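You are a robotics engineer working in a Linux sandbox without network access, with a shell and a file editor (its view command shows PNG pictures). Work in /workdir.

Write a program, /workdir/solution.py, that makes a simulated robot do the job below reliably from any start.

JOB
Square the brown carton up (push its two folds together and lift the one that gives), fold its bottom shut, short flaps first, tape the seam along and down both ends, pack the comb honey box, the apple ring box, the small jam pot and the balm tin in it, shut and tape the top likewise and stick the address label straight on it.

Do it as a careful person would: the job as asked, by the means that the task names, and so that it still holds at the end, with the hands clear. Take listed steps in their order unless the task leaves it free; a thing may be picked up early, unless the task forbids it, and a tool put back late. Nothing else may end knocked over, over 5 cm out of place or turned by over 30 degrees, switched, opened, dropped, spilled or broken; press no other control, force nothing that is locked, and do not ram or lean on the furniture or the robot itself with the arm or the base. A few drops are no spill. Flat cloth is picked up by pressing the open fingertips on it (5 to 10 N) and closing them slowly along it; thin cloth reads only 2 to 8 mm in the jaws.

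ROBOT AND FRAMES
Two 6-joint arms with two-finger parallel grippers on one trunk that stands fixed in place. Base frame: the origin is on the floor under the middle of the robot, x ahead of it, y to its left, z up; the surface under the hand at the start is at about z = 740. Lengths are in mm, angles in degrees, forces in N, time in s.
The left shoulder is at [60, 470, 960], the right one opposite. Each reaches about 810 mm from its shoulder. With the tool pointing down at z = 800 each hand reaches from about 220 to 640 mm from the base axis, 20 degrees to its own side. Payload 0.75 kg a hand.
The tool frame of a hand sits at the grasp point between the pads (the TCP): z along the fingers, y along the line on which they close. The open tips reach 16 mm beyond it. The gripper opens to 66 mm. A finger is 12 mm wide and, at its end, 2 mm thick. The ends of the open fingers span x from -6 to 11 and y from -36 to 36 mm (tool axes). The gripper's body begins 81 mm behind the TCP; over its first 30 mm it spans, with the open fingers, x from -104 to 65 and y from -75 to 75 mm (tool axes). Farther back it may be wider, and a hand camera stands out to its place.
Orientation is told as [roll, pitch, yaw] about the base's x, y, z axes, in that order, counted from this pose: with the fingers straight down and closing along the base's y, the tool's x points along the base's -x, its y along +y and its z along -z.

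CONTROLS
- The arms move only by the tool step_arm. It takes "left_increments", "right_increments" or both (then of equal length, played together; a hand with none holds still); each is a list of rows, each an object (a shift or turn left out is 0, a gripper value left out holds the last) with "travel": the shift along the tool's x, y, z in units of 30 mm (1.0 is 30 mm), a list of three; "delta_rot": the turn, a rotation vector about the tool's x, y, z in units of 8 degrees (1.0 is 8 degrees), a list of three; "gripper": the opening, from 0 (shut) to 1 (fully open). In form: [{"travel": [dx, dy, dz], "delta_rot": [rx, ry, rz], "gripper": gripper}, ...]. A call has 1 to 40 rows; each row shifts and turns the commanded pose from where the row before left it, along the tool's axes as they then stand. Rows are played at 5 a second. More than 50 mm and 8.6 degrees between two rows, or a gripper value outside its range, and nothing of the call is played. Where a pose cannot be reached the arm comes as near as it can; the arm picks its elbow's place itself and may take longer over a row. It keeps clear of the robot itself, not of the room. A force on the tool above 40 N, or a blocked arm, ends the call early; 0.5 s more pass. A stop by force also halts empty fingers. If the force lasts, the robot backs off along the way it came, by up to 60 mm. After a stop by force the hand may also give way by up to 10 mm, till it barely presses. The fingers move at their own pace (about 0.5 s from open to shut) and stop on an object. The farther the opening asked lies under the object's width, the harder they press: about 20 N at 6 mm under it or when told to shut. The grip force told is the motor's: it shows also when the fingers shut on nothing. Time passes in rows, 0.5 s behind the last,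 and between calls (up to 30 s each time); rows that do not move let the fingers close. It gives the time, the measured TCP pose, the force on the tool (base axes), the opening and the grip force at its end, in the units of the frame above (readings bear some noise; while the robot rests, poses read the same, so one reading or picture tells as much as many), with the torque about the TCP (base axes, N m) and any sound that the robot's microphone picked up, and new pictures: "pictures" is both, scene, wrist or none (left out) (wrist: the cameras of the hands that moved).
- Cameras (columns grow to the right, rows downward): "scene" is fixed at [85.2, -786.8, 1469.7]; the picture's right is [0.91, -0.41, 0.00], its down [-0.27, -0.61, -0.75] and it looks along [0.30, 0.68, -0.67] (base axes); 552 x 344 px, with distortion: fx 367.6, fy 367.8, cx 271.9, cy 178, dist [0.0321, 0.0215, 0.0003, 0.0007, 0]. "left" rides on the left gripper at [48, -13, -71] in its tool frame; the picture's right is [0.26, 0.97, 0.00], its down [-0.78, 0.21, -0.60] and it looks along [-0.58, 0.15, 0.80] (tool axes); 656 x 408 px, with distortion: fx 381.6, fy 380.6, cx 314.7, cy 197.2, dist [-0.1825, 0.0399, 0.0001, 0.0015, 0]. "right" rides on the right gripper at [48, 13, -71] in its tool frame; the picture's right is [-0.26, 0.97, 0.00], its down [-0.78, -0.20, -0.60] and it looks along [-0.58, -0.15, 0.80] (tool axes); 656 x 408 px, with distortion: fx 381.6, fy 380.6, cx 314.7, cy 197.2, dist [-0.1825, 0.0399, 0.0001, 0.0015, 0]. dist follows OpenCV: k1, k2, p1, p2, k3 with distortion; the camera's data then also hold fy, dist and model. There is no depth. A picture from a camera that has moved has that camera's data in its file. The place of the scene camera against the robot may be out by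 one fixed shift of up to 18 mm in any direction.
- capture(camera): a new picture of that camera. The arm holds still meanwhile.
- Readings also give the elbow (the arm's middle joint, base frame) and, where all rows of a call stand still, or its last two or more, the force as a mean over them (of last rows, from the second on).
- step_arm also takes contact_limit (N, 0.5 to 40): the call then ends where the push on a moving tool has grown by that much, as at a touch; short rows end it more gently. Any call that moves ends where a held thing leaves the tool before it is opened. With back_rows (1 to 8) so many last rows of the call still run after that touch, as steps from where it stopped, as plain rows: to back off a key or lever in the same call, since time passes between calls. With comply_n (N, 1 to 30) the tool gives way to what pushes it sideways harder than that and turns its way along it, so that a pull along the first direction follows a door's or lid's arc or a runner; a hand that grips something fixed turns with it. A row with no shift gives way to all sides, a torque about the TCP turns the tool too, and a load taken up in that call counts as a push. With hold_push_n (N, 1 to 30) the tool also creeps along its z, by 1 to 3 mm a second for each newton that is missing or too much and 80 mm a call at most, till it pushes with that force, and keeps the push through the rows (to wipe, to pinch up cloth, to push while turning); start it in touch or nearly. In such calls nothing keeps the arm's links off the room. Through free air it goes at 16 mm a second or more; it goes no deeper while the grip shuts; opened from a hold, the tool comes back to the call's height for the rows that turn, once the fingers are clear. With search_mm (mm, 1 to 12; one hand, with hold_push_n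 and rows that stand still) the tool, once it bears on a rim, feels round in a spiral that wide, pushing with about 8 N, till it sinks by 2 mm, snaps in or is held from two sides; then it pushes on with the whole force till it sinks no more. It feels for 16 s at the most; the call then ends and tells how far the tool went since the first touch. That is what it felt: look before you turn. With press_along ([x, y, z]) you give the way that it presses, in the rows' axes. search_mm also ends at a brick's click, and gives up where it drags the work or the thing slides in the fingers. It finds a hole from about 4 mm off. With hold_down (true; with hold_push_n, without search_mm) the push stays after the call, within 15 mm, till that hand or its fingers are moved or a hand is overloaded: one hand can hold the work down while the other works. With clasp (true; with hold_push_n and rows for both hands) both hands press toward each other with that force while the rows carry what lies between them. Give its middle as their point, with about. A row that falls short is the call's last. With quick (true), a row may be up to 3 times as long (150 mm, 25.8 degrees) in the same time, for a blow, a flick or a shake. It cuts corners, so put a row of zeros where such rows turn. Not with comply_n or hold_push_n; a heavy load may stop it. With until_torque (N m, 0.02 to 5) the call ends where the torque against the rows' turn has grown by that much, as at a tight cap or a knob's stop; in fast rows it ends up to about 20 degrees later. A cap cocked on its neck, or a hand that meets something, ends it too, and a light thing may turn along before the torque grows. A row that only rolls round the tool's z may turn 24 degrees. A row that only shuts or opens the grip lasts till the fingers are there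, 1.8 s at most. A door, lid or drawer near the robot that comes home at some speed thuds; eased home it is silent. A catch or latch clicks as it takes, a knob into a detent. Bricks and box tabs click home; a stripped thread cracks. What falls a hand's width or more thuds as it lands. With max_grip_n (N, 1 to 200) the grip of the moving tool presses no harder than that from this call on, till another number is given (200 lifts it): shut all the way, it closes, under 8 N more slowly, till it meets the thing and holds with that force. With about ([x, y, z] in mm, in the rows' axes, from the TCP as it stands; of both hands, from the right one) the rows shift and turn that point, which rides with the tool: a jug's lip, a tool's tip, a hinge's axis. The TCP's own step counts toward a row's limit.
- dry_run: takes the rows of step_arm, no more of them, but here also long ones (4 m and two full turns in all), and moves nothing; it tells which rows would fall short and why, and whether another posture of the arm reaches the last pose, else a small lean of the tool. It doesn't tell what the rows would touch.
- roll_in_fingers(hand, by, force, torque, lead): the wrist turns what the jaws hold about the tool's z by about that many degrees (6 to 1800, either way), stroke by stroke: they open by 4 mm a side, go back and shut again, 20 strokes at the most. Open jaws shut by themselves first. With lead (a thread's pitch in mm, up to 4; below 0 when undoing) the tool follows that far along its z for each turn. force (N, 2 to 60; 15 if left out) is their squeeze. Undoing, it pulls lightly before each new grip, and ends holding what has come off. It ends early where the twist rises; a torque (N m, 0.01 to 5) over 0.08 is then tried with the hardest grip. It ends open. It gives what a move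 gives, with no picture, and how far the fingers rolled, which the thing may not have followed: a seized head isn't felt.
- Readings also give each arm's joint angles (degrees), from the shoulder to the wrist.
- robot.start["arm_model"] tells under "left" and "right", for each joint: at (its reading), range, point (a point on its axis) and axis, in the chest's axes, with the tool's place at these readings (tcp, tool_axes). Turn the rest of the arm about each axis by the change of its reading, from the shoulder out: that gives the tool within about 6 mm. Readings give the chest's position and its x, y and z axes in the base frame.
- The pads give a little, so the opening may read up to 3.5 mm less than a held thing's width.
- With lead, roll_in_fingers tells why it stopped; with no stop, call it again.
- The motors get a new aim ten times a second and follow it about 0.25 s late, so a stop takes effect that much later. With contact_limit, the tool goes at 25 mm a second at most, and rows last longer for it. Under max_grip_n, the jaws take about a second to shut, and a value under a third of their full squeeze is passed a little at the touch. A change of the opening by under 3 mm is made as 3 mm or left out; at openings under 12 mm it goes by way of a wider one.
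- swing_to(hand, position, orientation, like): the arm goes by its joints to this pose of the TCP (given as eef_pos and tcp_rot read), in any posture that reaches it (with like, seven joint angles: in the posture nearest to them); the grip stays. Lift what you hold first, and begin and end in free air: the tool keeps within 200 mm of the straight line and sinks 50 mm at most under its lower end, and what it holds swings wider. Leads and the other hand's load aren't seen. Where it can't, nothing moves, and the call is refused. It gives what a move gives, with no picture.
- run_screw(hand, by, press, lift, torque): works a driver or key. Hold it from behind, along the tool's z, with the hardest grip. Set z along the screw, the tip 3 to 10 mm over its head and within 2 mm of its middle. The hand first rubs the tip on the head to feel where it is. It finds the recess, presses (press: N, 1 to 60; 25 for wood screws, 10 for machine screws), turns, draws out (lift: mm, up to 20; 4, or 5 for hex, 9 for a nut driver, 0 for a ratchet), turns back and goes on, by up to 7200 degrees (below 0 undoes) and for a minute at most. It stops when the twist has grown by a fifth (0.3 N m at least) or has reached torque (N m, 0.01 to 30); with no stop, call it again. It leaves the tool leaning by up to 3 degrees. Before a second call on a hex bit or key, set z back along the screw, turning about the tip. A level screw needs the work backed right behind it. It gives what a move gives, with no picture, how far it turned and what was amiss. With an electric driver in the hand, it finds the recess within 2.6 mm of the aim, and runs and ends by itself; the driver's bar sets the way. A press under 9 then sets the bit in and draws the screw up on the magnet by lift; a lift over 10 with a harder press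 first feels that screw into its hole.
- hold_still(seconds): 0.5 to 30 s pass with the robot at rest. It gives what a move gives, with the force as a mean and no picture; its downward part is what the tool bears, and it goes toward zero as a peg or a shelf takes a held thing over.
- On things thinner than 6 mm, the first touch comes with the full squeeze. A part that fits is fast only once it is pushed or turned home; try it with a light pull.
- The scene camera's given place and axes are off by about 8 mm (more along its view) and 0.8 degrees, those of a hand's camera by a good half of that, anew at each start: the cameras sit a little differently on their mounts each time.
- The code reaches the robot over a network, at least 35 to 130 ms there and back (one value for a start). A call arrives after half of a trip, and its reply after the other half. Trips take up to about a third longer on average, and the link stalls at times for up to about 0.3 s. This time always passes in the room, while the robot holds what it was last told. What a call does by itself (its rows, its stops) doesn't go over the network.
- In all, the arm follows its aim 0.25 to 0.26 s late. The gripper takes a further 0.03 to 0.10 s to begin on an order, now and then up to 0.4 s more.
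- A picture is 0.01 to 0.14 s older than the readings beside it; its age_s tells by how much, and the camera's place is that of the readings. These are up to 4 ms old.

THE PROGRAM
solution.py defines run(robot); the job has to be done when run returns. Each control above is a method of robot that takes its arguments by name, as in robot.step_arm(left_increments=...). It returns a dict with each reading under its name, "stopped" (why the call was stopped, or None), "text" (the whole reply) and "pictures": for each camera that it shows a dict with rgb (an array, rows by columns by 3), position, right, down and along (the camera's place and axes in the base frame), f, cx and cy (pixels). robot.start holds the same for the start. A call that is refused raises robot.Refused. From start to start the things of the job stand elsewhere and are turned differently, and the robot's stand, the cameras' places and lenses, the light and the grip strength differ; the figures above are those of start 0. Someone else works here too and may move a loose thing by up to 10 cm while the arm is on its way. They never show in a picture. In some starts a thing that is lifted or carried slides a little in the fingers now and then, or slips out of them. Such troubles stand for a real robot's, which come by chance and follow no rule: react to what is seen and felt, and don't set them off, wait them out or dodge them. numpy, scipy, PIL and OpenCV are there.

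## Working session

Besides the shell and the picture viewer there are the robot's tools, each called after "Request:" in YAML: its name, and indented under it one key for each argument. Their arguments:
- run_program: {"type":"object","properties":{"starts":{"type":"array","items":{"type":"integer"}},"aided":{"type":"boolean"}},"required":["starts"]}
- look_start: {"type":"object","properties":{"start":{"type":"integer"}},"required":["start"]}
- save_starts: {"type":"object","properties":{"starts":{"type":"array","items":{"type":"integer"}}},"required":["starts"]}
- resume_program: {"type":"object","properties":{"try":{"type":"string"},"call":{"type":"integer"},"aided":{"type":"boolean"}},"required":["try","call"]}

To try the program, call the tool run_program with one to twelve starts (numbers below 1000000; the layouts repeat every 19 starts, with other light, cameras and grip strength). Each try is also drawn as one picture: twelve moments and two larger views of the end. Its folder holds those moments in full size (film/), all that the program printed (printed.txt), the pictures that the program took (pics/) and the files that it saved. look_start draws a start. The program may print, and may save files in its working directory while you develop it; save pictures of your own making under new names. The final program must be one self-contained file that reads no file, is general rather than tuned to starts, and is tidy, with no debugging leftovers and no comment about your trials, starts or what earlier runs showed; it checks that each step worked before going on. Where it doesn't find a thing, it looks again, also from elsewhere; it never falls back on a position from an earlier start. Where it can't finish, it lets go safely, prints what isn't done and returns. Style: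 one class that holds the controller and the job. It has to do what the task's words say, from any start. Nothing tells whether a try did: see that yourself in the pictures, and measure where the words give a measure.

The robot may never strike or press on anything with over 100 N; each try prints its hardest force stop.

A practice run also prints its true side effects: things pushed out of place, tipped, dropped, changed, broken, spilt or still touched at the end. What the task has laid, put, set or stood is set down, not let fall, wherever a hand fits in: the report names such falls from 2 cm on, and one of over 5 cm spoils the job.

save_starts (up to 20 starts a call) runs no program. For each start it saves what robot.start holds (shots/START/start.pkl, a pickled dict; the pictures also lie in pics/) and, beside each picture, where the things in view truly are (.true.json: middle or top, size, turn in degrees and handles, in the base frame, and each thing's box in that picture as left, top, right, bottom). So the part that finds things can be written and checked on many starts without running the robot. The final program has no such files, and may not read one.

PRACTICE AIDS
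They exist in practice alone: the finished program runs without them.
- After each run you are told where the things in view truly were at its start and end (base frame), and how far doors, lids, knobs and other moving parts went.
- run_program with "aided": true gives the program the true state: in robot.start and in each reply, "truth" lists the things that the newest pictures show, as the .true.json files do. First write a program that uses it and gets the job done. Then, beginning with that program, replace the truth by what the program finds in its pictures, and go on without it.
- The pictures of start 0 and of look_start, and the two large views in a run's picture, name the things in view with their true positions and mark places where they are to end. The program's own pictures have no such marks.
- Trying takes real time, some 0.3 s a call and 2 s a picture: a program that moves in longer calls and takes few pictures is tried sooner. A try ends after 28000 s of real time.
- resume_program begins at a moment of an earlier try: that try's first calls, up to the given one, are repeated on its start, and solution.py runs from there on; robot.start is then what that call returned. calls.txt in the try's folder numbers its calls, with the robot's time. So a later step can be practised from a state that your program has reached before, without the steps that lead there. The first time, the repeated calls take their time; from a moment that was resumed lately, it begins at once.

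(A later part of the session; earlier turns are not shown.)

```bash
cd /workdir && ls && ls src dev && wc -l src/*.py dev/*.py && cat src/a_head.py
```

```text
dev
pics
runs
shots
solution.py
src
start0
v
dev:
ba.pkl
base.py
cam.py
core.py
devkit.py
e1.py
e2.py
e3.py
e4.py
e5.py
e6.py
e7.py
e8.py
e9.py
edge.py
fake.py
fingers.pkl
fit1.py
lay.py
lib.py
mk.py
mont.py
pnp.pkl
probe1.py
t1.py
t10.py
t11.py
t12.py
t13.py
t14.py
t15.py
t2.py
t3.py
t4.py
t5.py
t6.py
t7.py
t8.py
t9.py
views.py

src:
a_head.py
b_motion.py
c_camera.py
d_fit.py
e_room.py
e_survey.py
z_tail.py
   123 src/a_head.py
   151 src/b_motion.py
    98 src/c_camera.py
   194 src/d_fit.py
    57 src/e_room.py
    11 src/e_survey.py
     0 src/z_tail.py
   175 dev/base.py
    34 dev/cam.py
   634 dev/core.py
    97 dev/devkit.py
    22 dev/e1.py
    29 dev/e2.py
    36 dev/e3.py
    21 dev/e4.py
    13 dev/e5.py
    27 dev/e6.py
    61 dev/e7.py
    35 dev/e8.py
    35 dev/e9.py
    71 dev/edge.py
    30 dev/fake.py
    35 dev/fit1.py
    28 dev/lay.py
    32 dev/lib.py
    14 dev/mk.py
    13 dev/mont.py
    44 dev/probe1.py
    12 dev/t1.py
    19 dev/t10.py
    30 dev/t11.py
    27 dev/t12.py
     9 dev/t13.py
     9 dev/t14.py
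    11 dev/t15.py
    24 dev/t2.py
    24 dev/t3.py
    12 dev/t4.py
     7 dev/t5.py
    19 dev/t6.py
     8 dev/t7.py
    12 dev/t8.py
    16 dev/t9.py
    50 dev/views.py
  2409 total
"""Square a carton up, tape its bottom, pack it, tape its top and label it.

Lengths are in mm and angles in degrees. Poses are true poses in the base frame: the errors of the joint
readings and of the camera mounts are measured on the flat carton first and taken out from then on.
"""
from types import SimpleNamespace

import cv2
import numpy as np
from scipy.spatial.transform import Rotation

HANDS = ('left', 'right')
X, Y, Z = np.eye(3)
TABLE = 740.
OPEN = 66.
LENGTH, WIDTH, FLAP, CARD = 240., 170., 85., 4.
JOINT_RANGE = np.array([[-175, 175], [-104, 70], [2, 178], [-175, 175], [-105, 126], [-175, 175]])
SURVEY = {
    'left': [(39, 21, 55, 11, 113, 28), (40, 10, 89, 18, 94, 23), (23, 47, 66, 79, 89, 50), (35, -7, 129, 95, 52, 33),
             (71, 18, 94, -15, 22, 146), (69, 22, 78, -18, 66, -21), (48, 15, 94, 5, 30, -105), (29, 33, 78, 45, 59, -151)],
    'right': [(24, 7, 76, 13, 113, 12), (-5, 3, 92, -11, 105, -19), (-50, 8, 128, 55, 96, 49), (13, 24, 88, 33, 80, 124),
              (40, -3, 106, 2, 91, 9), (-2, 26, 86, 25, 103, -68), (27, 2, 111, 5, 55, -143), (-42, -12, 138, 32, 73, -136)]}
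TOOL_DOWN = np.diag([-1., 1., -1.])
TOOL_IN_WRIST = np.array([[0, 0, 1.], [0, 1, 0], [-1, 0, 0]])


def vec(*values):
    return np.array(values, float)


def unit(v):
    return np.asarray(v, float) / np.linalg.norm(v)


def cos(degrees):
    return np.cos(np.radians(degrees))


def sin(degrees):
    return np.sin(np.radians(degrees))


def turn(axis, degrees):
    """Rotation matrix about a unit axis."""
    return cv2.Rodrigues(np.asarray(axis, float) * np.radians(degrees))[0]


def turn_vector(rotation):
    return np.degrees(Rotation.from_matrix(rotation).as_rotvec())


def frame(z, x=None, y=None):
    """Axes with the given z and an x or y as near to the given one as can be."""
    z = unit(z)
    y = unit(np.cross(z, np.cross(y, z) if x is None else x))
    return np.column_stack([np.cross(y, z), y, z])


def wrap(degrees, period=360.):
    return (degrees + period / 2) % period - period / 2


def shoulder(hand):
    return vec(60, 470 if hand == 'left' else -470, 960)


def forward(hand, q):
    """Tool position and axes for six joint angles."""
    side = -1 if hand == 'left' else 1
    upper = turn(Z, side * q[0]) @ turn(Y, q[1])
    lower = upper @ turn(Y, q[2] - 90)
    wrist = lower @ turn(X, side * q[3]) @ turn(Y, q[4]) @ turn(X, side * q[5])
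    return shoulder(hand) + upper @ vec(59.5, 0, 300) + 300 * lower[:, 0] + 200 * wrist[:, 0], wrist @ TOOL_IN_WRIST


def inverse(hand, position, axes, like=None):
    """Joint angles for a tool pose, in the posture nearest to like; None beyond reach."""
    side = -1 if hand == 'left' else 1
    wrist = position - 200 * axes[:, 2] - shoulder(hand)
    out, span, upper = np.hypot(*wrist[:2]), np.linalg.norm(wrist), np.hypot(59.5, 300)
    if span > upper + 299:
        return None
    heading = np.degrees(np.arctan2(wrist[1], wrist[0]))
    lean = np.arctan2(out, wrist[2]) - np.arccos((upper ** 2 + span ** 2 - 300 ** 2) / (2 * upper * span))
    dip = np.degrees(np.arctan2(upper * np.cos(lean) - wrist[2], out - upper * np.sin(lean)))
    lift = np.degrees(lean - np.arctan2(59.5, 300))
    m = (turn(Z, heading) @ turn(Y, dip)).T @ axes @ TOOL_IN_WRIST.T
    roll, bend, spin = np.degrees([np.arctan2(m[1, 0], -m[2, 0]), np.arccos(np.clip(m[0, 0], -1, 1)),
                                   np.arctan2(m[0, 1], m[0, 2])])
    arm = side * heading, lift, dip + 90 - lift
    postures = [vec(*arm, side * roll, bend, side * spin),
                vec(*arm, wrap(side * roll + 180), -bend, wrap(side * spin + 180))]
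    return postures[0] if like is None else min(postures, key=lambda q: np.abs(q - like).sum())


def joint_margin(q):
    return -np.inf if q is None else np.minimum(q - JOINT_RANGE[:, 0], JOINT_RANGE[:, 1] - q).min()


def block(xs, ys, zs):
    """The corners of a box."""
    return np.array([(x, y, z) for x in xs for y in ys for z in zs], float)


STAND = [block((-300, 150), (-620, 620), (700, 805)), block((-160, -40), (-60, 60), (800, 1800))]


class CartonJob:
    """The controller of both arms and the job that they do."""

    def __init__(self, robot):
        self.robot = robot
        self.reading = dict(robot.start)
        self.offset = {hand: np.zeros(6) for hand in HANDS}
        self.mount_error = {name: np.zeros(6) for name in HANDS + ('scene',)}
        self.balance = {name: np.ones(3) for name in self.mount_error}
        self.mount, self.things = {}, {}
        self.aim, self.goal, self.drift, self.trim = {}, {}, {}, {}
        for hand in HANDS:
            self.restart_aim(hand)
            position, axes = self.read_pose(hand)
            picture = robot.start['pictures'][hand]
            self.mount[hand] = axes.T @ (picture['position'] - position), axes.T @ self.picture_axes(picture)
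```

```bash
cd /workdir && cat src/b_motion.py src/c_camera.py
```

```text
    # ---------------------------------------------------------------- moving the arms

    def read_pose(self, hand):
        axes = Rotation.from_euler('xyz', self.reading[hand + '_tcp_rot'], degrees=True).as_matrix() @ TOOL_DOWN
        return vec(*self.reading[hand + '_eef_pos']), axes

    def read_joints(self, hand):
        rounded = vec(*self.reading[hand + '_joint angles'])[[0, 1, 3, 4, 5, 6]]
        fine = inverse(hand, *self.read_pose(hand), rounded)
        return rounded if fine is None or np.abs(fine - rounded).max() > .2 else (fine + rounded) / 2

    def pose(self, hand):
        """Where the tool truly is."""
        return forward(hand, self.read_joints(hand) + self.offset[hand])

    def goal_pose(self, hand):
        return forward(hand, self.goal[hand] + self.offset[hand])

    def force(self, hand):
        return vec(*self.reading[hand + '_ft_force'])

    def opening(self, hand):
        return self.reading[hand + '_grip_width']

    def restart_aim(self, hand):
        """The robot's commanded pose is the measured one, as it is after a stop."""
        self.aim[hand] = self.read_pose(hand)
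        self.goal[hand] = self.read_joints(hand)
        self.drift[hand] = np.zeros(6)
        self.trim[hand] = np.zeros(6)

    def anchor(self, hand):
        """Tell the arm, as an absolute pose, to stay where it is, so that its commanded pose is known."""
        self.restart_aim(hand)
        position, axes = forward(hand, self.goal[hand] + self.lead(hand, self.goal[hand], 0))
        angles = Rotation.from_matrix(axes @ TOOL_DOWN).as_euler('xyz', degrees=True)
        try:
            self.reading.update(self.robot.swing_to(hand=hand, position=position.tolist(), orientation=angles.tolist(),
                                                    like=self.reading[hand + '_joint angles']))
            self.aim[hand] = position, axes
        except self.robot.Refused:
            pass

    @staticmethod
    def lead(hand, q, drift):
        """How far the command has to be ahead of the joints to make up for their sag and friction."""
        position, axes = forward(hand, q)
        reach = np.hypot(*(position - 130 * axes[:, 2] - shoulder(hand))[:2])
        return vec(.17, .2 + .0019 * reach, .42, .28, .26, .25) * drift - vec(0, .0026 * reach, .55, -.1, -.1, 0)

    def play(self, tracks, pictures='none', **options):
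        """Play rows of (joint goal, opening) for one or both hands, leading sag and friction. True if not stopped."""
        aims = {hand: [] for hand in tracks}
        for hand, track in tracks.items():
            goal, drift, trim = self.goal[hand], self.drift[hand], self.trim[hand]
            for q, opening in track:
                drift = np.clip(drift + (q - goal) / .25, -1, 1)
                trim = trim * np.exp(-np.abs(q - goal).max() / 25)
                goal = q
                aims[hand].append((*forward(hand, q + trim + self.lead(hand, q, drift)), opening, (goal, drift, trim)))
        rows = []
        last = {hand: self.aim[hand] for hand in tracks}
        for step in zip(*aims.values()):
            step = dict(zip(aims, step))
            shift = {hand: step[hand][0] - last[hand][0] for hand in step}
            swing = {hand: turn_vector(last[hand][1].T @ step[hand][1]) for hand in step}
            parts = int(max(max(np.linalg.norm(shift[hand]) / 49, np.linalg.norm(swing[hand]) / 8.5) for hand in step)) + 1
            for _ in range(parts):
                rows.append({})
                for hand, (_, _, opening, state) in step.items():
                    position, axes = last[hand]
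                    row = {'travel': (axes.T @ shift[hand] / parts / 30).tolist(), 'delta_rot': (swing[hand] / parts / 8).tolist()}
                    if opening is not None:
                        row['gripper'] = float(opening / OPEN)
                    last[hand] = position + shift[hand] / parts, axes @ turn(swing[hand], 1 / parts)
                    rows[-1][hand] = row, last[hand], state
        for first in range(0, len(rows), 40):
            batch = rows[first:first + 40]
            increments = {hand + '_increments': [row[hand][0] for row in batch] for hand in tracks}
            self.reading.update(self.robot.step_arm(pictures=pictures if first + 40 >= len(rows) else 'none',
                                                    **increments, **options))
            if self.reading['stopped'] or 'out of reach' in self.reading['text']:
                for hand in tracks:
                    self.anchor(hand)
                return False
            for hand in tracks:
                _, self.aim[hand], (self.goal[hand], self.drift[hand], self.trim[hand]) = batch[-1][hand]
        return True

    def eased(self, hand, track, rest):
        """A track that slows down before its end and then rests."""
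        before, (last, opening) = track[-2][0] if len(track) > 1 else self.goal[hand], track[-1]
        return track[:-1] + [(before + share * (last - before), opening) for share in (.6, .88)] + track[-1:] * (1 + rest)

    def move(self, left=None, right=None, speed=150., spin=36., rest=0, **options):
        """Move in straight lines through waypoints (position, axes[, opening]); both hands keep in step."""
        ways = {hand: way if isinstance(way, list) else [way] for hand, way in zip(HANDS, (left, right)) if way is not None}
        tracks = {hand: [] for hand in ways}
        here = {hand: self.goal_pose(hand) for hand in ways}
        for index in range(max(map(len, ways.values()))):
            legs = {}
            for hand, way in ways.items():
                position, axes, opening = (*way[min(index, len(way) - 1)], None)[:3]
                position = here[hand][0] if position is None else position
                axes = here[hand][1] if axes is None else axes
                legs[hand] = position - here[hand][0], turn_vector(here[hand][1].T @ axes), opening
            count = int(5 * max(max(np.linalg.norm(shift) / speed, np.linalg.norm(swing) / spin)
                                for shift, swing, _ in legs.values()) - 1e-6) + 1
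            for hand, (shift, swing, opening) in legs.items():
                position, axes = here[hand]
                for share in np.arange(1, count + 1) / count:
                    here[hand] = position + share * shift, axes @ turn(swing, share)
                    before = (tracks[hand][-1][0] if tracks[hand] else self.goal[hand]) + self.offset[hand]
                    q = inverse(hand, *here[hand], before)
                    if joint_margin(q) < 0 or np.abs(q - before).max() > 70:
                        raise RuntimeError(f'the {hand} arm cannot reach {here[hand][0].round()}')
                    tracks[hand].append((q - self.offset[hand], opening))
        return self.play({hand: self.eased(hand, track, rest) for hand, track in tracks.items()}, **options)

    def move_joints(self, left=None, right=None, opening=None, rest=0, speed=220., **options):
        """Move by the joints through lists of true joint angles."""
        ways = {hand: np.atleast_2d(way) - self.offset[hand] for hand, way in zip(HANDS, (left, right)) if way is not None}
        tracks = {hand: [] for hand in ways}
        here = {hand: self.goal[hand] for hand in ways}
        for index in range(max(map(len, ways.values()))):
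            legs = {hand: way[min(index, len(way) - 1)] - here[hand] for hand, way in ways.items()}
            count = 1
            for hand, leg in legs.items():
                poses = [forward(hand, here[hand] + leg * share) for share in np.linspace(0, 1, 11)]
                for (p0, r0), (p1, r1) in zip(poses, poses[1:]):
                    count = max(count, int(50 * np.linalg.norm(p1 - p0) / speed) + 1,
                                int(50 * np.linalg.norm(turn_vector(r0.T @ r1)) / 40) + 1, int(np.abs(leg).max() / 14) + 1)
            for hand, leg in legs.items():
                tracks[hand] += [(here[hand] + leg * share, opening) for share in np.arange(1, count + 1) / count]
                here[hand] = here[hand] + leg
        return self.play({hand: self.eased(hand, track, rest) for hand, track in tracks.items()}, **options)

    def settle(self, *hands, tolerance=1.5):
        """Trim the commands till the tools rest within tolerance of their goals."""
        for _ in range(3):
            off = [hand for hand in hands if np.linalg.norm(self.pose(hand)[0] - self.goal_pose(hand)[0]) > tolerance]
            if not off:
                return
            for hand in off:
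                error = self.goal[hand] - self.read_joints(hand)
                error[np.abs(error) < vec(.08, .08, .1, .3, .3, .6)] = 0
                sliding = self.drift[hand] * np.sign(error) > .9
                self.trim[hand] = self.trim[hand] + .8 * error * sliding
                self.drift[hand] = np.where(error == 0, self.drift[hand], np.sign(error))
            self.play({hand: [(self.goal[hand], None)] * 3 for hand in off})

    # ---------------------------------------------------------------- cameras

    @staticmethod
    def picture_axes(picture):
        u, _, vt = np.linalg.svd(np.column_stack([picture['right'], picture['down'], picture['along']]))
        return u @ vt

    def look(self, *names):
        """New shots from the named cameras, with the arms at rest."""
        hands = [name for name in names if name in HANDS]
        if hands:
            self.play({hand: [(self.goal[hand], None)] for hand in hands}, pictures='both' if 'scene' in names else 'wrist')
        else:
            self.reading.update(self.robot.capture(camera='scene'))
        return [self.shot(name) for name in names]

    def shot(self, name):
        """The newest picture of a camera, with what is needed to place it."""
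        return self.develop(name, self.reading['pictures'][name], {hand: self.read_joints(hand) for hand in HANDS},
                            {hand: self.opening(hand) for hand in HANDS})

    def develop(self, name, picture, joints, openings):
        """Take the lens distortion out of a picture and work out its colours."""
        height, width = picture['rgb'].shape[:2]
        size = (width, height) if name == 'scene' else (width + 100, height + 60)
        shot = SimpleNamespace(name=name, joints=joints, openings=openings, focal=picture['f'], middle=vec(*size) / 2,
                               given=(vec(*picture['position']), self.picture_axes(picture)))
        lens = np.array([[picture['f'], 0, picture['cx']], [0, picture['fy'], picture['cy']], [0, 0, 1]])
        pinhole = np.array([[shot.focal, 0, shot.middle[0]], [0, shot.focal, shot.middle[1]], [0, 0, 1]])
        columns, rows = cv2.initUndistortRectifyMap(lens, vec(*picture['dist']), None, pinhole, size, cv2.CV_32FC1)
        shot.inside = (columns > 1) & (columns < width - 2) & (rows > 1) & (rows < height - 2)
        shot.raw = cv2.GaussianBlur(cv2.remap(picture['rgb'].astype(np.float32), columns, rows, cv2.INTER_LINEAR), (0, 0), .6)
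        self.tint(self.place(shot))
        shot.seen = self.unhidden(shot)
        return shot

    def tint(self, shot):
        """Take the camera's colour cast out of a shot."""
        shot.rgb = shot.raw * self.balance[shot.name].astype(np.float32)
        red, green, blue = cv2.split(shot.rgb)
        shot.light = (red + green + blue) / 3
        shot.warm = (red - blue) / (red + blue + 20)
        shot.green = (2 * green - red - blue) / (2 * green + red + blue + 40)

    def balance_colours(self, shots):
        """Set a camera's gains so that the table, the bluest large area before the robot, always has the same hue."""
        grid = np.stack(np.meshgrid(np.arange(260, 560, 6.), np.arange(-550, 300, 6.), [TABLE]), axis=-1)[:, :, 0]
        colours = np.vstack([self.sample(shot.raw, self.project(shot, grid))[self.sample(shot.seen, self.project(shot, grid)) > .99]
                             for shot in shots])
        colours = colours[(colours.mean(axis=1) > 50) & (colours.max(axis=1) < 250)]
        if len(colours) > 300:
            colours = colours[np.argsort(colours[:, 0] / colours[:, 2])]
            table = np.median(colours[len(colours) // 20:len(colours) // 3], axis=0)
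            self.balance[shots[0].name] = np.clip(vec(.87, 1, 1.14) * table[1] / table, .85, 1.15)
        for shot in shots:
            self.tint(shot)

    def place(self, shot):
        """Give a shot its camera's true place."""
        error = self.mount_error[shot.name]
        if shot.name == 'scene':
            shot.eye, shot.axes = shot.given[0] + error[:3], turn(error[3:], 1) @ shot.given[1]
        else:
            position, axes = forward(shot.name, shot.joints[shot.name] + self.offset[shot.name])
            shot.eye = position + axes @ (self.mount[shot.name][0] + error[:3])
            shot.axes = axes @ turn(error[3:], 1) @ self.mount[shot.name][1]
        return shot

    @staticmethod
    def project(shot, points):
        local = (points - shot.eye) @ shot.axes
        return shot.middle + shot.focal * local[..., :2] / np.maximum(local[..., 2:], 5)

    @staticmethod
    def on_plane(shot, pixels, point, normal=Z):
        """Where the rays through these pixels meet a plane."""
        flat = (np.asarray(pixels, float) - shot.middle) / shot.focal
        rays = np.concatenate([flat, np.ones_like(flat[..., :1])], axis=-1) @ shot.axes.T
        return shot.eye + rays * ((point - shot.eye) @ normal / (rays @ normal))[..., None]

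    @staticmethod
    def sample(image, pixels):
        pixels = pixels.astype(np.float32)
        return cv2.remap(image.astype(np.float32), pixels[..., 0], pixels[..., 1], cv2.INTER_LINEAR)

    def outline(self, shot, solids):
        """The pixels that convex solids cover."""
        mask = np.zeros(shot.light.shape, np.uint8)
        for solid in solids:
            depth = (solid - shot.eye) @ shot.axes[:, 2] - 12
            front, behind = solid[depth > 0], solid[depth <= 0]
            if len(front):
                share = depth[depth > 0, None] / (depth[depth > 0, None] - depth[None, depth <= 0])
                cut = (front[:, None] + share[..., None] * (behind[None] - front[:, None])).reshape(-1, 3)
                pixels = self.project(shot, np.vstack([front, cut]))
                cv2.fillConvexPoly(mask, cv2.convexHull(np.round(pixels * 4).astype(np.int32)), 1, shift=2)
        return mask
```

```bash
cd /workdir && cat src/d_fit.py src/e_room.py src/e_survey.py
```

```text
    # ---------------------------------------------------------------- fitting shapes to pictures

    def hand_solids(self, hand, joints, opening):
        """The two fingers and the body of a gripper."""
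        position, axes = forward(hand, joints + self.offset[hand])
        finger = np.vstack([block((-3, 8), (0, 2), [18.5]), block((-26, 21), (0, 30), [-45]), block((-26, 21), (0, 30), [-66])])
        solids = [(finger + Y * opening / 2) * (1, side, 1) for side in (-1, 1)]
        solids += [block((-27, 27), (-76, 76), (-66, -100)), block((-104, 65), (-32, 32), (-70, -140)), block((-32, 32), (-32, 32), (-100, -240))]
        return [position + solid @ axes.T for solid in solids]

    def unhidden(self, shot, margin=9):
        """The pixels of a shot that no gripper covers."""
        solids = []
        for hand in HANDS:
            parts = self.hand_solids(hand, shot.joints[hand], shot.openings[hand])
            solids += parts[:2] if hand == shot.name else parts
        hidden = self.outline(shot, solids)
        return shot.inside & (cv2.distanceTransform(1 - hidden, cv2.DIST_L2, 3) > (3 if shot.name == 'scene' else margin))

    def rim_samples(self, shot, solids, spacing):
        """Spots along the joint outline of convex solids, as pairs of corners, shares between them and outward normals."""
        covered = self.outline(shot, solids)
        spots, base = [], 0
        for solid in solids:
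            pixels = self.project(shot, solid)
            depth = (solid - shot.eye) @ shot.axes[:, 2]
            ring = cv2.convexHull(pixels.astype(np.float32), returnPoints=False).ravel()
            for a, b in zip(ring, np.roll(ring, -1)):
                along = pixels[b] - pixels[a]
                length = np.linalg.norm(along)
                if length > 2 and min(depth[a], depth[b]) > 20:
                    count = int(min(length, 600) / spacing) + 1
                    spots += [(base + a, base + b, (i + .5) / count, along[1] / length, -along[0] / length) for i in range(count)]
            base += len(solid)
        spots = np.array(spots).reshape(-1, 5)
        if not len(spots):
            return spots
        outside = self.spot_pixels(shot, np.vstack(solids), spots) + 3.5 * spots[:, 3:]
        return spots[(self.sample(1 - covered, outside[None])[0] > .9)]

    def spot_pixels(self, shot, corners, spots):
        first, second = corners[spots[:, 0].astype(int)], corners[spots[:, 1].astype(int)]
        return self.project(shot, first + spots[:, 2:3] * (second - first))

    def match_rim(self, shot, solids, paint, reach, spacing=9.):
        """Find, along the normals of the outline, where the painted region truly ends."""
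        inner, outer, contrast = paint
        spots = self.rim_samples(shot, solids, spacing)
        if not len(spots):
            return spots, np.zeros((0, 2)), 0
        pixels = self.spot_pixels(shot, np.vstack(solids), spots)
        steps = np.arange(-reach - 4, reach + 4.1, .5)
        line = pixels[:, None] + steps[:, None] * spots[:, None, 3:]
        inner, outer, contrast, seen = (self.sample(image, line) for image in (inner, outer, contrast, shot.seen))

        def shifted(rows, by):
            return rows[:, 8 + by:rows.shape[1] - 8 + by]

        strength = np.abs(shifted(contrast, -2) - shifted(contrast, 2))
        fits = (shifted(inner, -7) > .5) & (shifted(outer, 7) > .5) & (np.minimum(shifted(seen, -8), shifted(seen, 8)) > .99)
        best = np.argmax(strength * fits * np.exp(-.5 * (steps[8:-8] / reach) ** 2), axis=1)
        index = np.arange(len(spots))
        best = np.clip(best, 1, strength.shape[1] - 2)
        before, peak, after = (strength[index, best + k] for k in (-1, 0, 1))
        found = steps[8:-8][best] + .5 * np.clip(.5 * (before - after) / np.minimum(before - 2 * peak + after, -1e-6), -1, 1)
        good = fits[index, best] & (peak > 6)
        return spots[good], (pixels + found[:, None] * spots[:, 3:])[good], int((seen[:, len(steps) // 2] > .99).sum())

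    def fit(self, shots, build, start, spread, paint, reaches=(20, 10, 5, 3), spacing=9.):
        """Adjust the numbers of a shape till its outline lies on the edges in the shots.

        build turns the numbers into solids; spread tells how far each may stray from start. Gives the numbers,
        the count of outline spots that agree and the count of those in view.
        """
        numbers, start, spread = np.array(start, float), np.array(start, float), np.array(spread, float)
        paints = [paint(shot) for shot in shots]
        agree = in_view = 0
        for reach in reaches:
            solids = build(numbers)
            matches = [self.match_rim(shot, solids, colours, reach, spacing) for shot, colours in zip(shots, paints)]
            in_view = sum(count for _, _, count in matches)

            def misses(values):
                corners = np.vstack(build(values))
                return np.concatenate([((self.spot_pixels(shot, corners, spots) - pixels) * spots[:, 3:]).sum(axis=1)
                                       for shot, (spots, pixels, _) in zip(shots, matches)])

            miss = misses(numbers)
            slopes = np.column_stack([(misses(numbers + .01 * nudge) - miss) / .01 for nudge in np.eye(len(numbers))])
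            step = np.zeros(len(numbers))
            for scale in (reach / 2, reach / 3, reach / 5, reach / 6, reach / 6):
                weight = 1 / (1 + ((miss + slopes @ step) / max(scale, .7)) ** 2) / max(2, reach / 2) ** 2
                step = -np.linalg.solve(slopes.T @ (slopes * weight[:, None]) + np.diag(spread ** -2),
                                        slopes.T @ (weight * miss) + (numbers - start) / spread ** 2)
            numbers += step
            agree = int((np.abs(miss + slopes @ step) < 2).sum())
        build(numbers)
        return numbers, agree, in_view

    # ---------------------------------------------------------------- the carton's shape

    @staticmethod
    def carton_solids(middle, axes, square=90., flaps=np.zeros((2, 4))):
        """Walls and flaps. The carton's x runs left to right, y bottom to top, z from its front wall to its back wall.

        flaps holds the bottom's and the top's angles in the order front, right, back, left.
        """
        side = WIDTH * vec(cos(square), 0, sin(square))
        left, right = -(LENGTH * X + side) / 2, (LENGTH * X - side) / 2
        ring = [left, right, right + side, left + side, left]
        solids = []
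        for wall, (a, b) in enumerate(zip(ring, ring[1:])):
            half, along = np.linalg.norm(b - a) / 2, unit(b - a)
            out = vec(along[2], 0, -along[0])
            height = 47. if wall % 2 else 51.
            centre = (a + b + CARD * out) / 2
            solids.append(centre + block((-half, half), (-height, height), (-CARD / 2, CARD / 2)) @ [along, Y, out])
            for end, angle in zip((-Y, Y), np.radians(flaps[:, wall])):
                away, face = end * np.cos(angle) - out * np.sin(angle), out * np.cos(angle) + end * np.sin(angle)
                solids.append(centre + height * end + block((3 - half, half - 3), (0, FLAP), (-CARD / 2, CARD / 2)) @ [along, away, face])
        return [middle + solid @ axes.T for solid in solids]

    def lying_carton(self, x, y, yaw, square=2., flaps=np.zeros((2, 4))):
        middle = vec(x, y, TABLE + 3.5) + turn(Z, yaw) @ vec(cos(square), 0, sin(square)) * WIDTH / 2
        return self.carton_solids(middle, turn(Z, yaw), square, flaps)

    @staticmethod
    def card_on_table(shot):
        return (shot.warm > .11) & (shot.warm < .55), shot.warm < -.07, shot.rgb[..., 0] - shot.rgb[..., 2]

    def find_flat_carton(self, shots):
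        """A rough place and turn of the flat carton: where the most card and the least table fall inside its outline."""
        xs, ys = np.arange(0, 900, 6.), np.arange(-800, 500, 6.)
        grid = np.stack(np.meshgrid(xs, ys, [TABLE + 10], indexing='ij'), axis=-1)[:, :, 0]
        votes, weights = 0., 0.
        for shot in shots:
            card, table, _ = self.card_on_table(shot)
            pixels = self.project(shot, grid)
            nearness = (400 / np.linalg.norm(grid - shot.eye, axis=2)) ** 2 * ((grid - shot.eye) @ shot.axes[:, 2] > 50)
            votes = votes + nearness * self.sample((card * 1. - table) * shot.seen, pixels)
            weights = weights + nearness * self.sample((card | table) * shot.seen, pixels)
        votes = (votes / (weights + .3)).astype(np.float32)
        cells = np.stack(np.meshgrid(*[np.arange(-50, 51) * 6.] * 2, indexing='ij'), axis=-1)
        best = -np.inf, None
        for yaw in range(-170, -9, 3):
            beyond = (np.abs(cells @ turn(Z, yaw)[:2, :2]) - ((LENGTH + WIDTH) / 2, 135)).max(axis=2)
            score = cv2.filter2D(votes, -1, ((beyond < 0) - .7 * ((beyond >= 0) & (beyond < 35))).astype(np.float32), borderType=cv2.BORDER_CONSTANT)
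            i, j = np.unravel_index(score.argmax(), score.shape)
            if score[i, j] > best[0]:
                best = score[i, j], vec(*(vec(xs[i], ys[j]) - turn(Z, yaw)[:2, 0] * WIDTH / 2), yaw)
        return best[1]

    def fit_mount(self, shots):
        """Place a hand camera on its gripper by the outline of the open fingers, which is the same in all its shots."""
        hand, fingers = shots[0].name, SimpleNamespace(**vars(shots[0]))
        fingers.light = np.sort([shot.raw.max(axis=2) for shot in shots], axis=0)[-2]
        rows, columns = np.indices(fingers.light.shape)
        fingers.seen = fingers.inside & (rows < 330) & (np.abs(columns - fingers.middle[0]) < 255)
        tip = np.vstack([block((-2, 7.9), (0, 1.8), [17]), block((-17.7, 16.9), (4.2, 20.5), [-27])]) + Y * OPEN / 2

        def build(error):
            fingers.eye, fingers.axes = self.mount[hand][0] + error[:3], turn(error[3:], 1) @ self.mount[hand][1]
            return [tip, tip * (1, -1, 1)]

        error, agree, in_view = self.fit([fingers], build, np.zeros(6), [5] * 3 + [.3] * 3,
                                         lambda shot: (shot.light < 125, shot.light > 135, shot.light), (45, 30, 18, 12, 8, 5, 3), 3.)
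        return (error, [.8] * 3 + [.4] * 3) if agree > .6 * in_view else (np.zeros(6), [4.] * 3 + [.4] * 3)

    def calibrate(self, shots):
        """Fit the joint offsets and camera mounts together with the flat carton. Gives its place, or None."""
        def build(numbers):
            for index, hand in enumerate(HANDS):
                self.offset[hand], self.mount_error[hand] = numbers[3 + 12 * index:][:12].reshape(2, 6).copy()
            self.mount_error['scene'] = numbers[27:].copy()
            for shot in shots:
                self.place(shot)
            return self.lying_carton(*numbers[:3])

        start, spread = [], [100, 100, 20]
        for name in self.balance:
            own = [shot for shot in shots if shot.name == name]
            self.balance_colours(own)
            if name in HANDS:
                self.mount_error[name], doubt = self.fit_mount(own)
                start += [0] * 6 + list(self.mount_error[name])
                spread += [2.] * 6 + doubt
        for shot in shots:
            shot.seen = self.unhidden(self.place(shot))
        start = np.r_[self.find_flat_carton(shots), start, np.zeros(6)]
        numbers, agree, in_view = self.fit(shots, build, start, spread + [12.] * 3 + [.8] * 3, self.card_on_table,
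                                           (60, 45, 30, 20, 12, 8, 5, 3, 3))
        self.quality = agree, in_view
        return numbers[:3] if agree > 400 and agree > .5 * in_view else None

    # ---------------------------------------------------------------- keeping clear of things

    @staticmethod
    def arm_balls(hand, q, opening):
        """Balls (x, y, z, radius) that cover an arm; the first eight are its fingers."""
        position, axes = forward(hand, q)
        balls = [(3, side * (opening / 2 + out), z, radius) for side in (-1, 1)
                 for out, z, radius in ((2, 11, 7), (5, -8, 12), (11, -32, 19), (12, -60, 22))]
        balls = np.array(balls + [(0, -54, -94, 25), (0, 54, -94, 25), (0, 0, -105, 34), (40, 0, -95, 28), (-80, 0, -106, 29),
                                  (-42, 0, -118, 26), (0, 0, -150, 38), (0, 0, -200, 42)], float)
        balls[:, :3] = position + balls[:, :3] @ axes.T
        elbow = shoulder(hand) + turn(Z, (-1 if hand == 'left' else 1) * q[0]) @ turn(Y, q[1]) @ vec(59.5, 0, 300)
        forearm = np.linspace(balls[-1, :3], elbow, 6)[1:]
        return np.vstack([balls, np.column_stack([forearm, np.full(5, 40.)])])

    @staticmethod
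    def box_of(solid):
        """Middle, axes and half sizes of a box given by its corners."""
        edges = np.column_stack([solid[4] - solid[0], solid[2] - solid[0], solid[1] - solid[0]])
        sizes = np.linalg.norm(edges, axis=0)
        return solid.mean(axis=0), edges / sizes, sizes / 2

    @classmethod
    def gap(cls, balls, solids):
        """The least distance between balls and boxes."""
        least = np.inf
        for middle, axes, half in map(cls.box_of, solids):
            beyond = np.abs((balls[:, :3] - middle) @ axes) - half
            least = min(least, (np.linalg.norm(np.maximum(beyond, 0), axis=1) + np.minimum(beyond.max(axis=1), 0) - balls[:, 3]).min())
        return least

    def leeway(self, left=None, right=None, cartons=None, ignore=()):
        """The least room, in mm or degrees, that poses leave to the joints' ends, the robot and the things about.

        cartons holds the carton's solids at each of the poses; only the fingers may touch them.
        """
        things = [solid for name, solid in self.things.items() if name not in ignore]
        ways = {hand: way if isinstance(way, list) else [way] for hand, way in zip(HANDS, (left, right)) if way is not None}
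        least, before = np.inf, {}
        for index in range(max(map(len, ways.values()))):
            arms = []
            for hand, way in ways.items():
                position, axes, opening = (*way[min(index, len(way) - 1)], OPEN)[:3]
                q = inverse(hand, position, axes)
                if q is None or np.abs(q - before.get(hand, q)).max() > 100:
                    return -1000. + index
                before[hand] = q
                balls = self.arm_balls(hand, q, opening)
                arms.append(balls)
                least = min(least, joint_margin(q) - 4, q[2] - 22, q[4] - 10, self.gap(balls, STAND) - 38, self.gap(balls, things),
                            (balls[8:, 2] - balls[8:, 3]).min() - TABLE - 5,
                            np.inf if cartons is None else self.gap(balls[8:], cartons[min(index, len(cartons) - 1)]))
            if len(arms) == 2:
                apart = np.linalg.norm(arms[0][:, None, :3] - arms[1][None, :, :3], axis=2) - arms[0][:, 3:] - arms[1][:, 3]
                least = min(least, apart.min() - 20)
        return least

    # ---------------------------------------------------------------- looking the table over

    def survey(self):
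        """Look at the table from many sides. Gives the shots."""
        shots = []
        for index, (left, right) in enumerate(zip(SURVEY['left'], SURVEY['right'])):
            scene = index in (1, 7)
            self.move_joints(left, right, opening=OPEN, rest=2, pictures='both' if scene else 'wrist')
            shots += [self.shot(name) for name in HANDS + ('scene',) * scene]
        return shots
```

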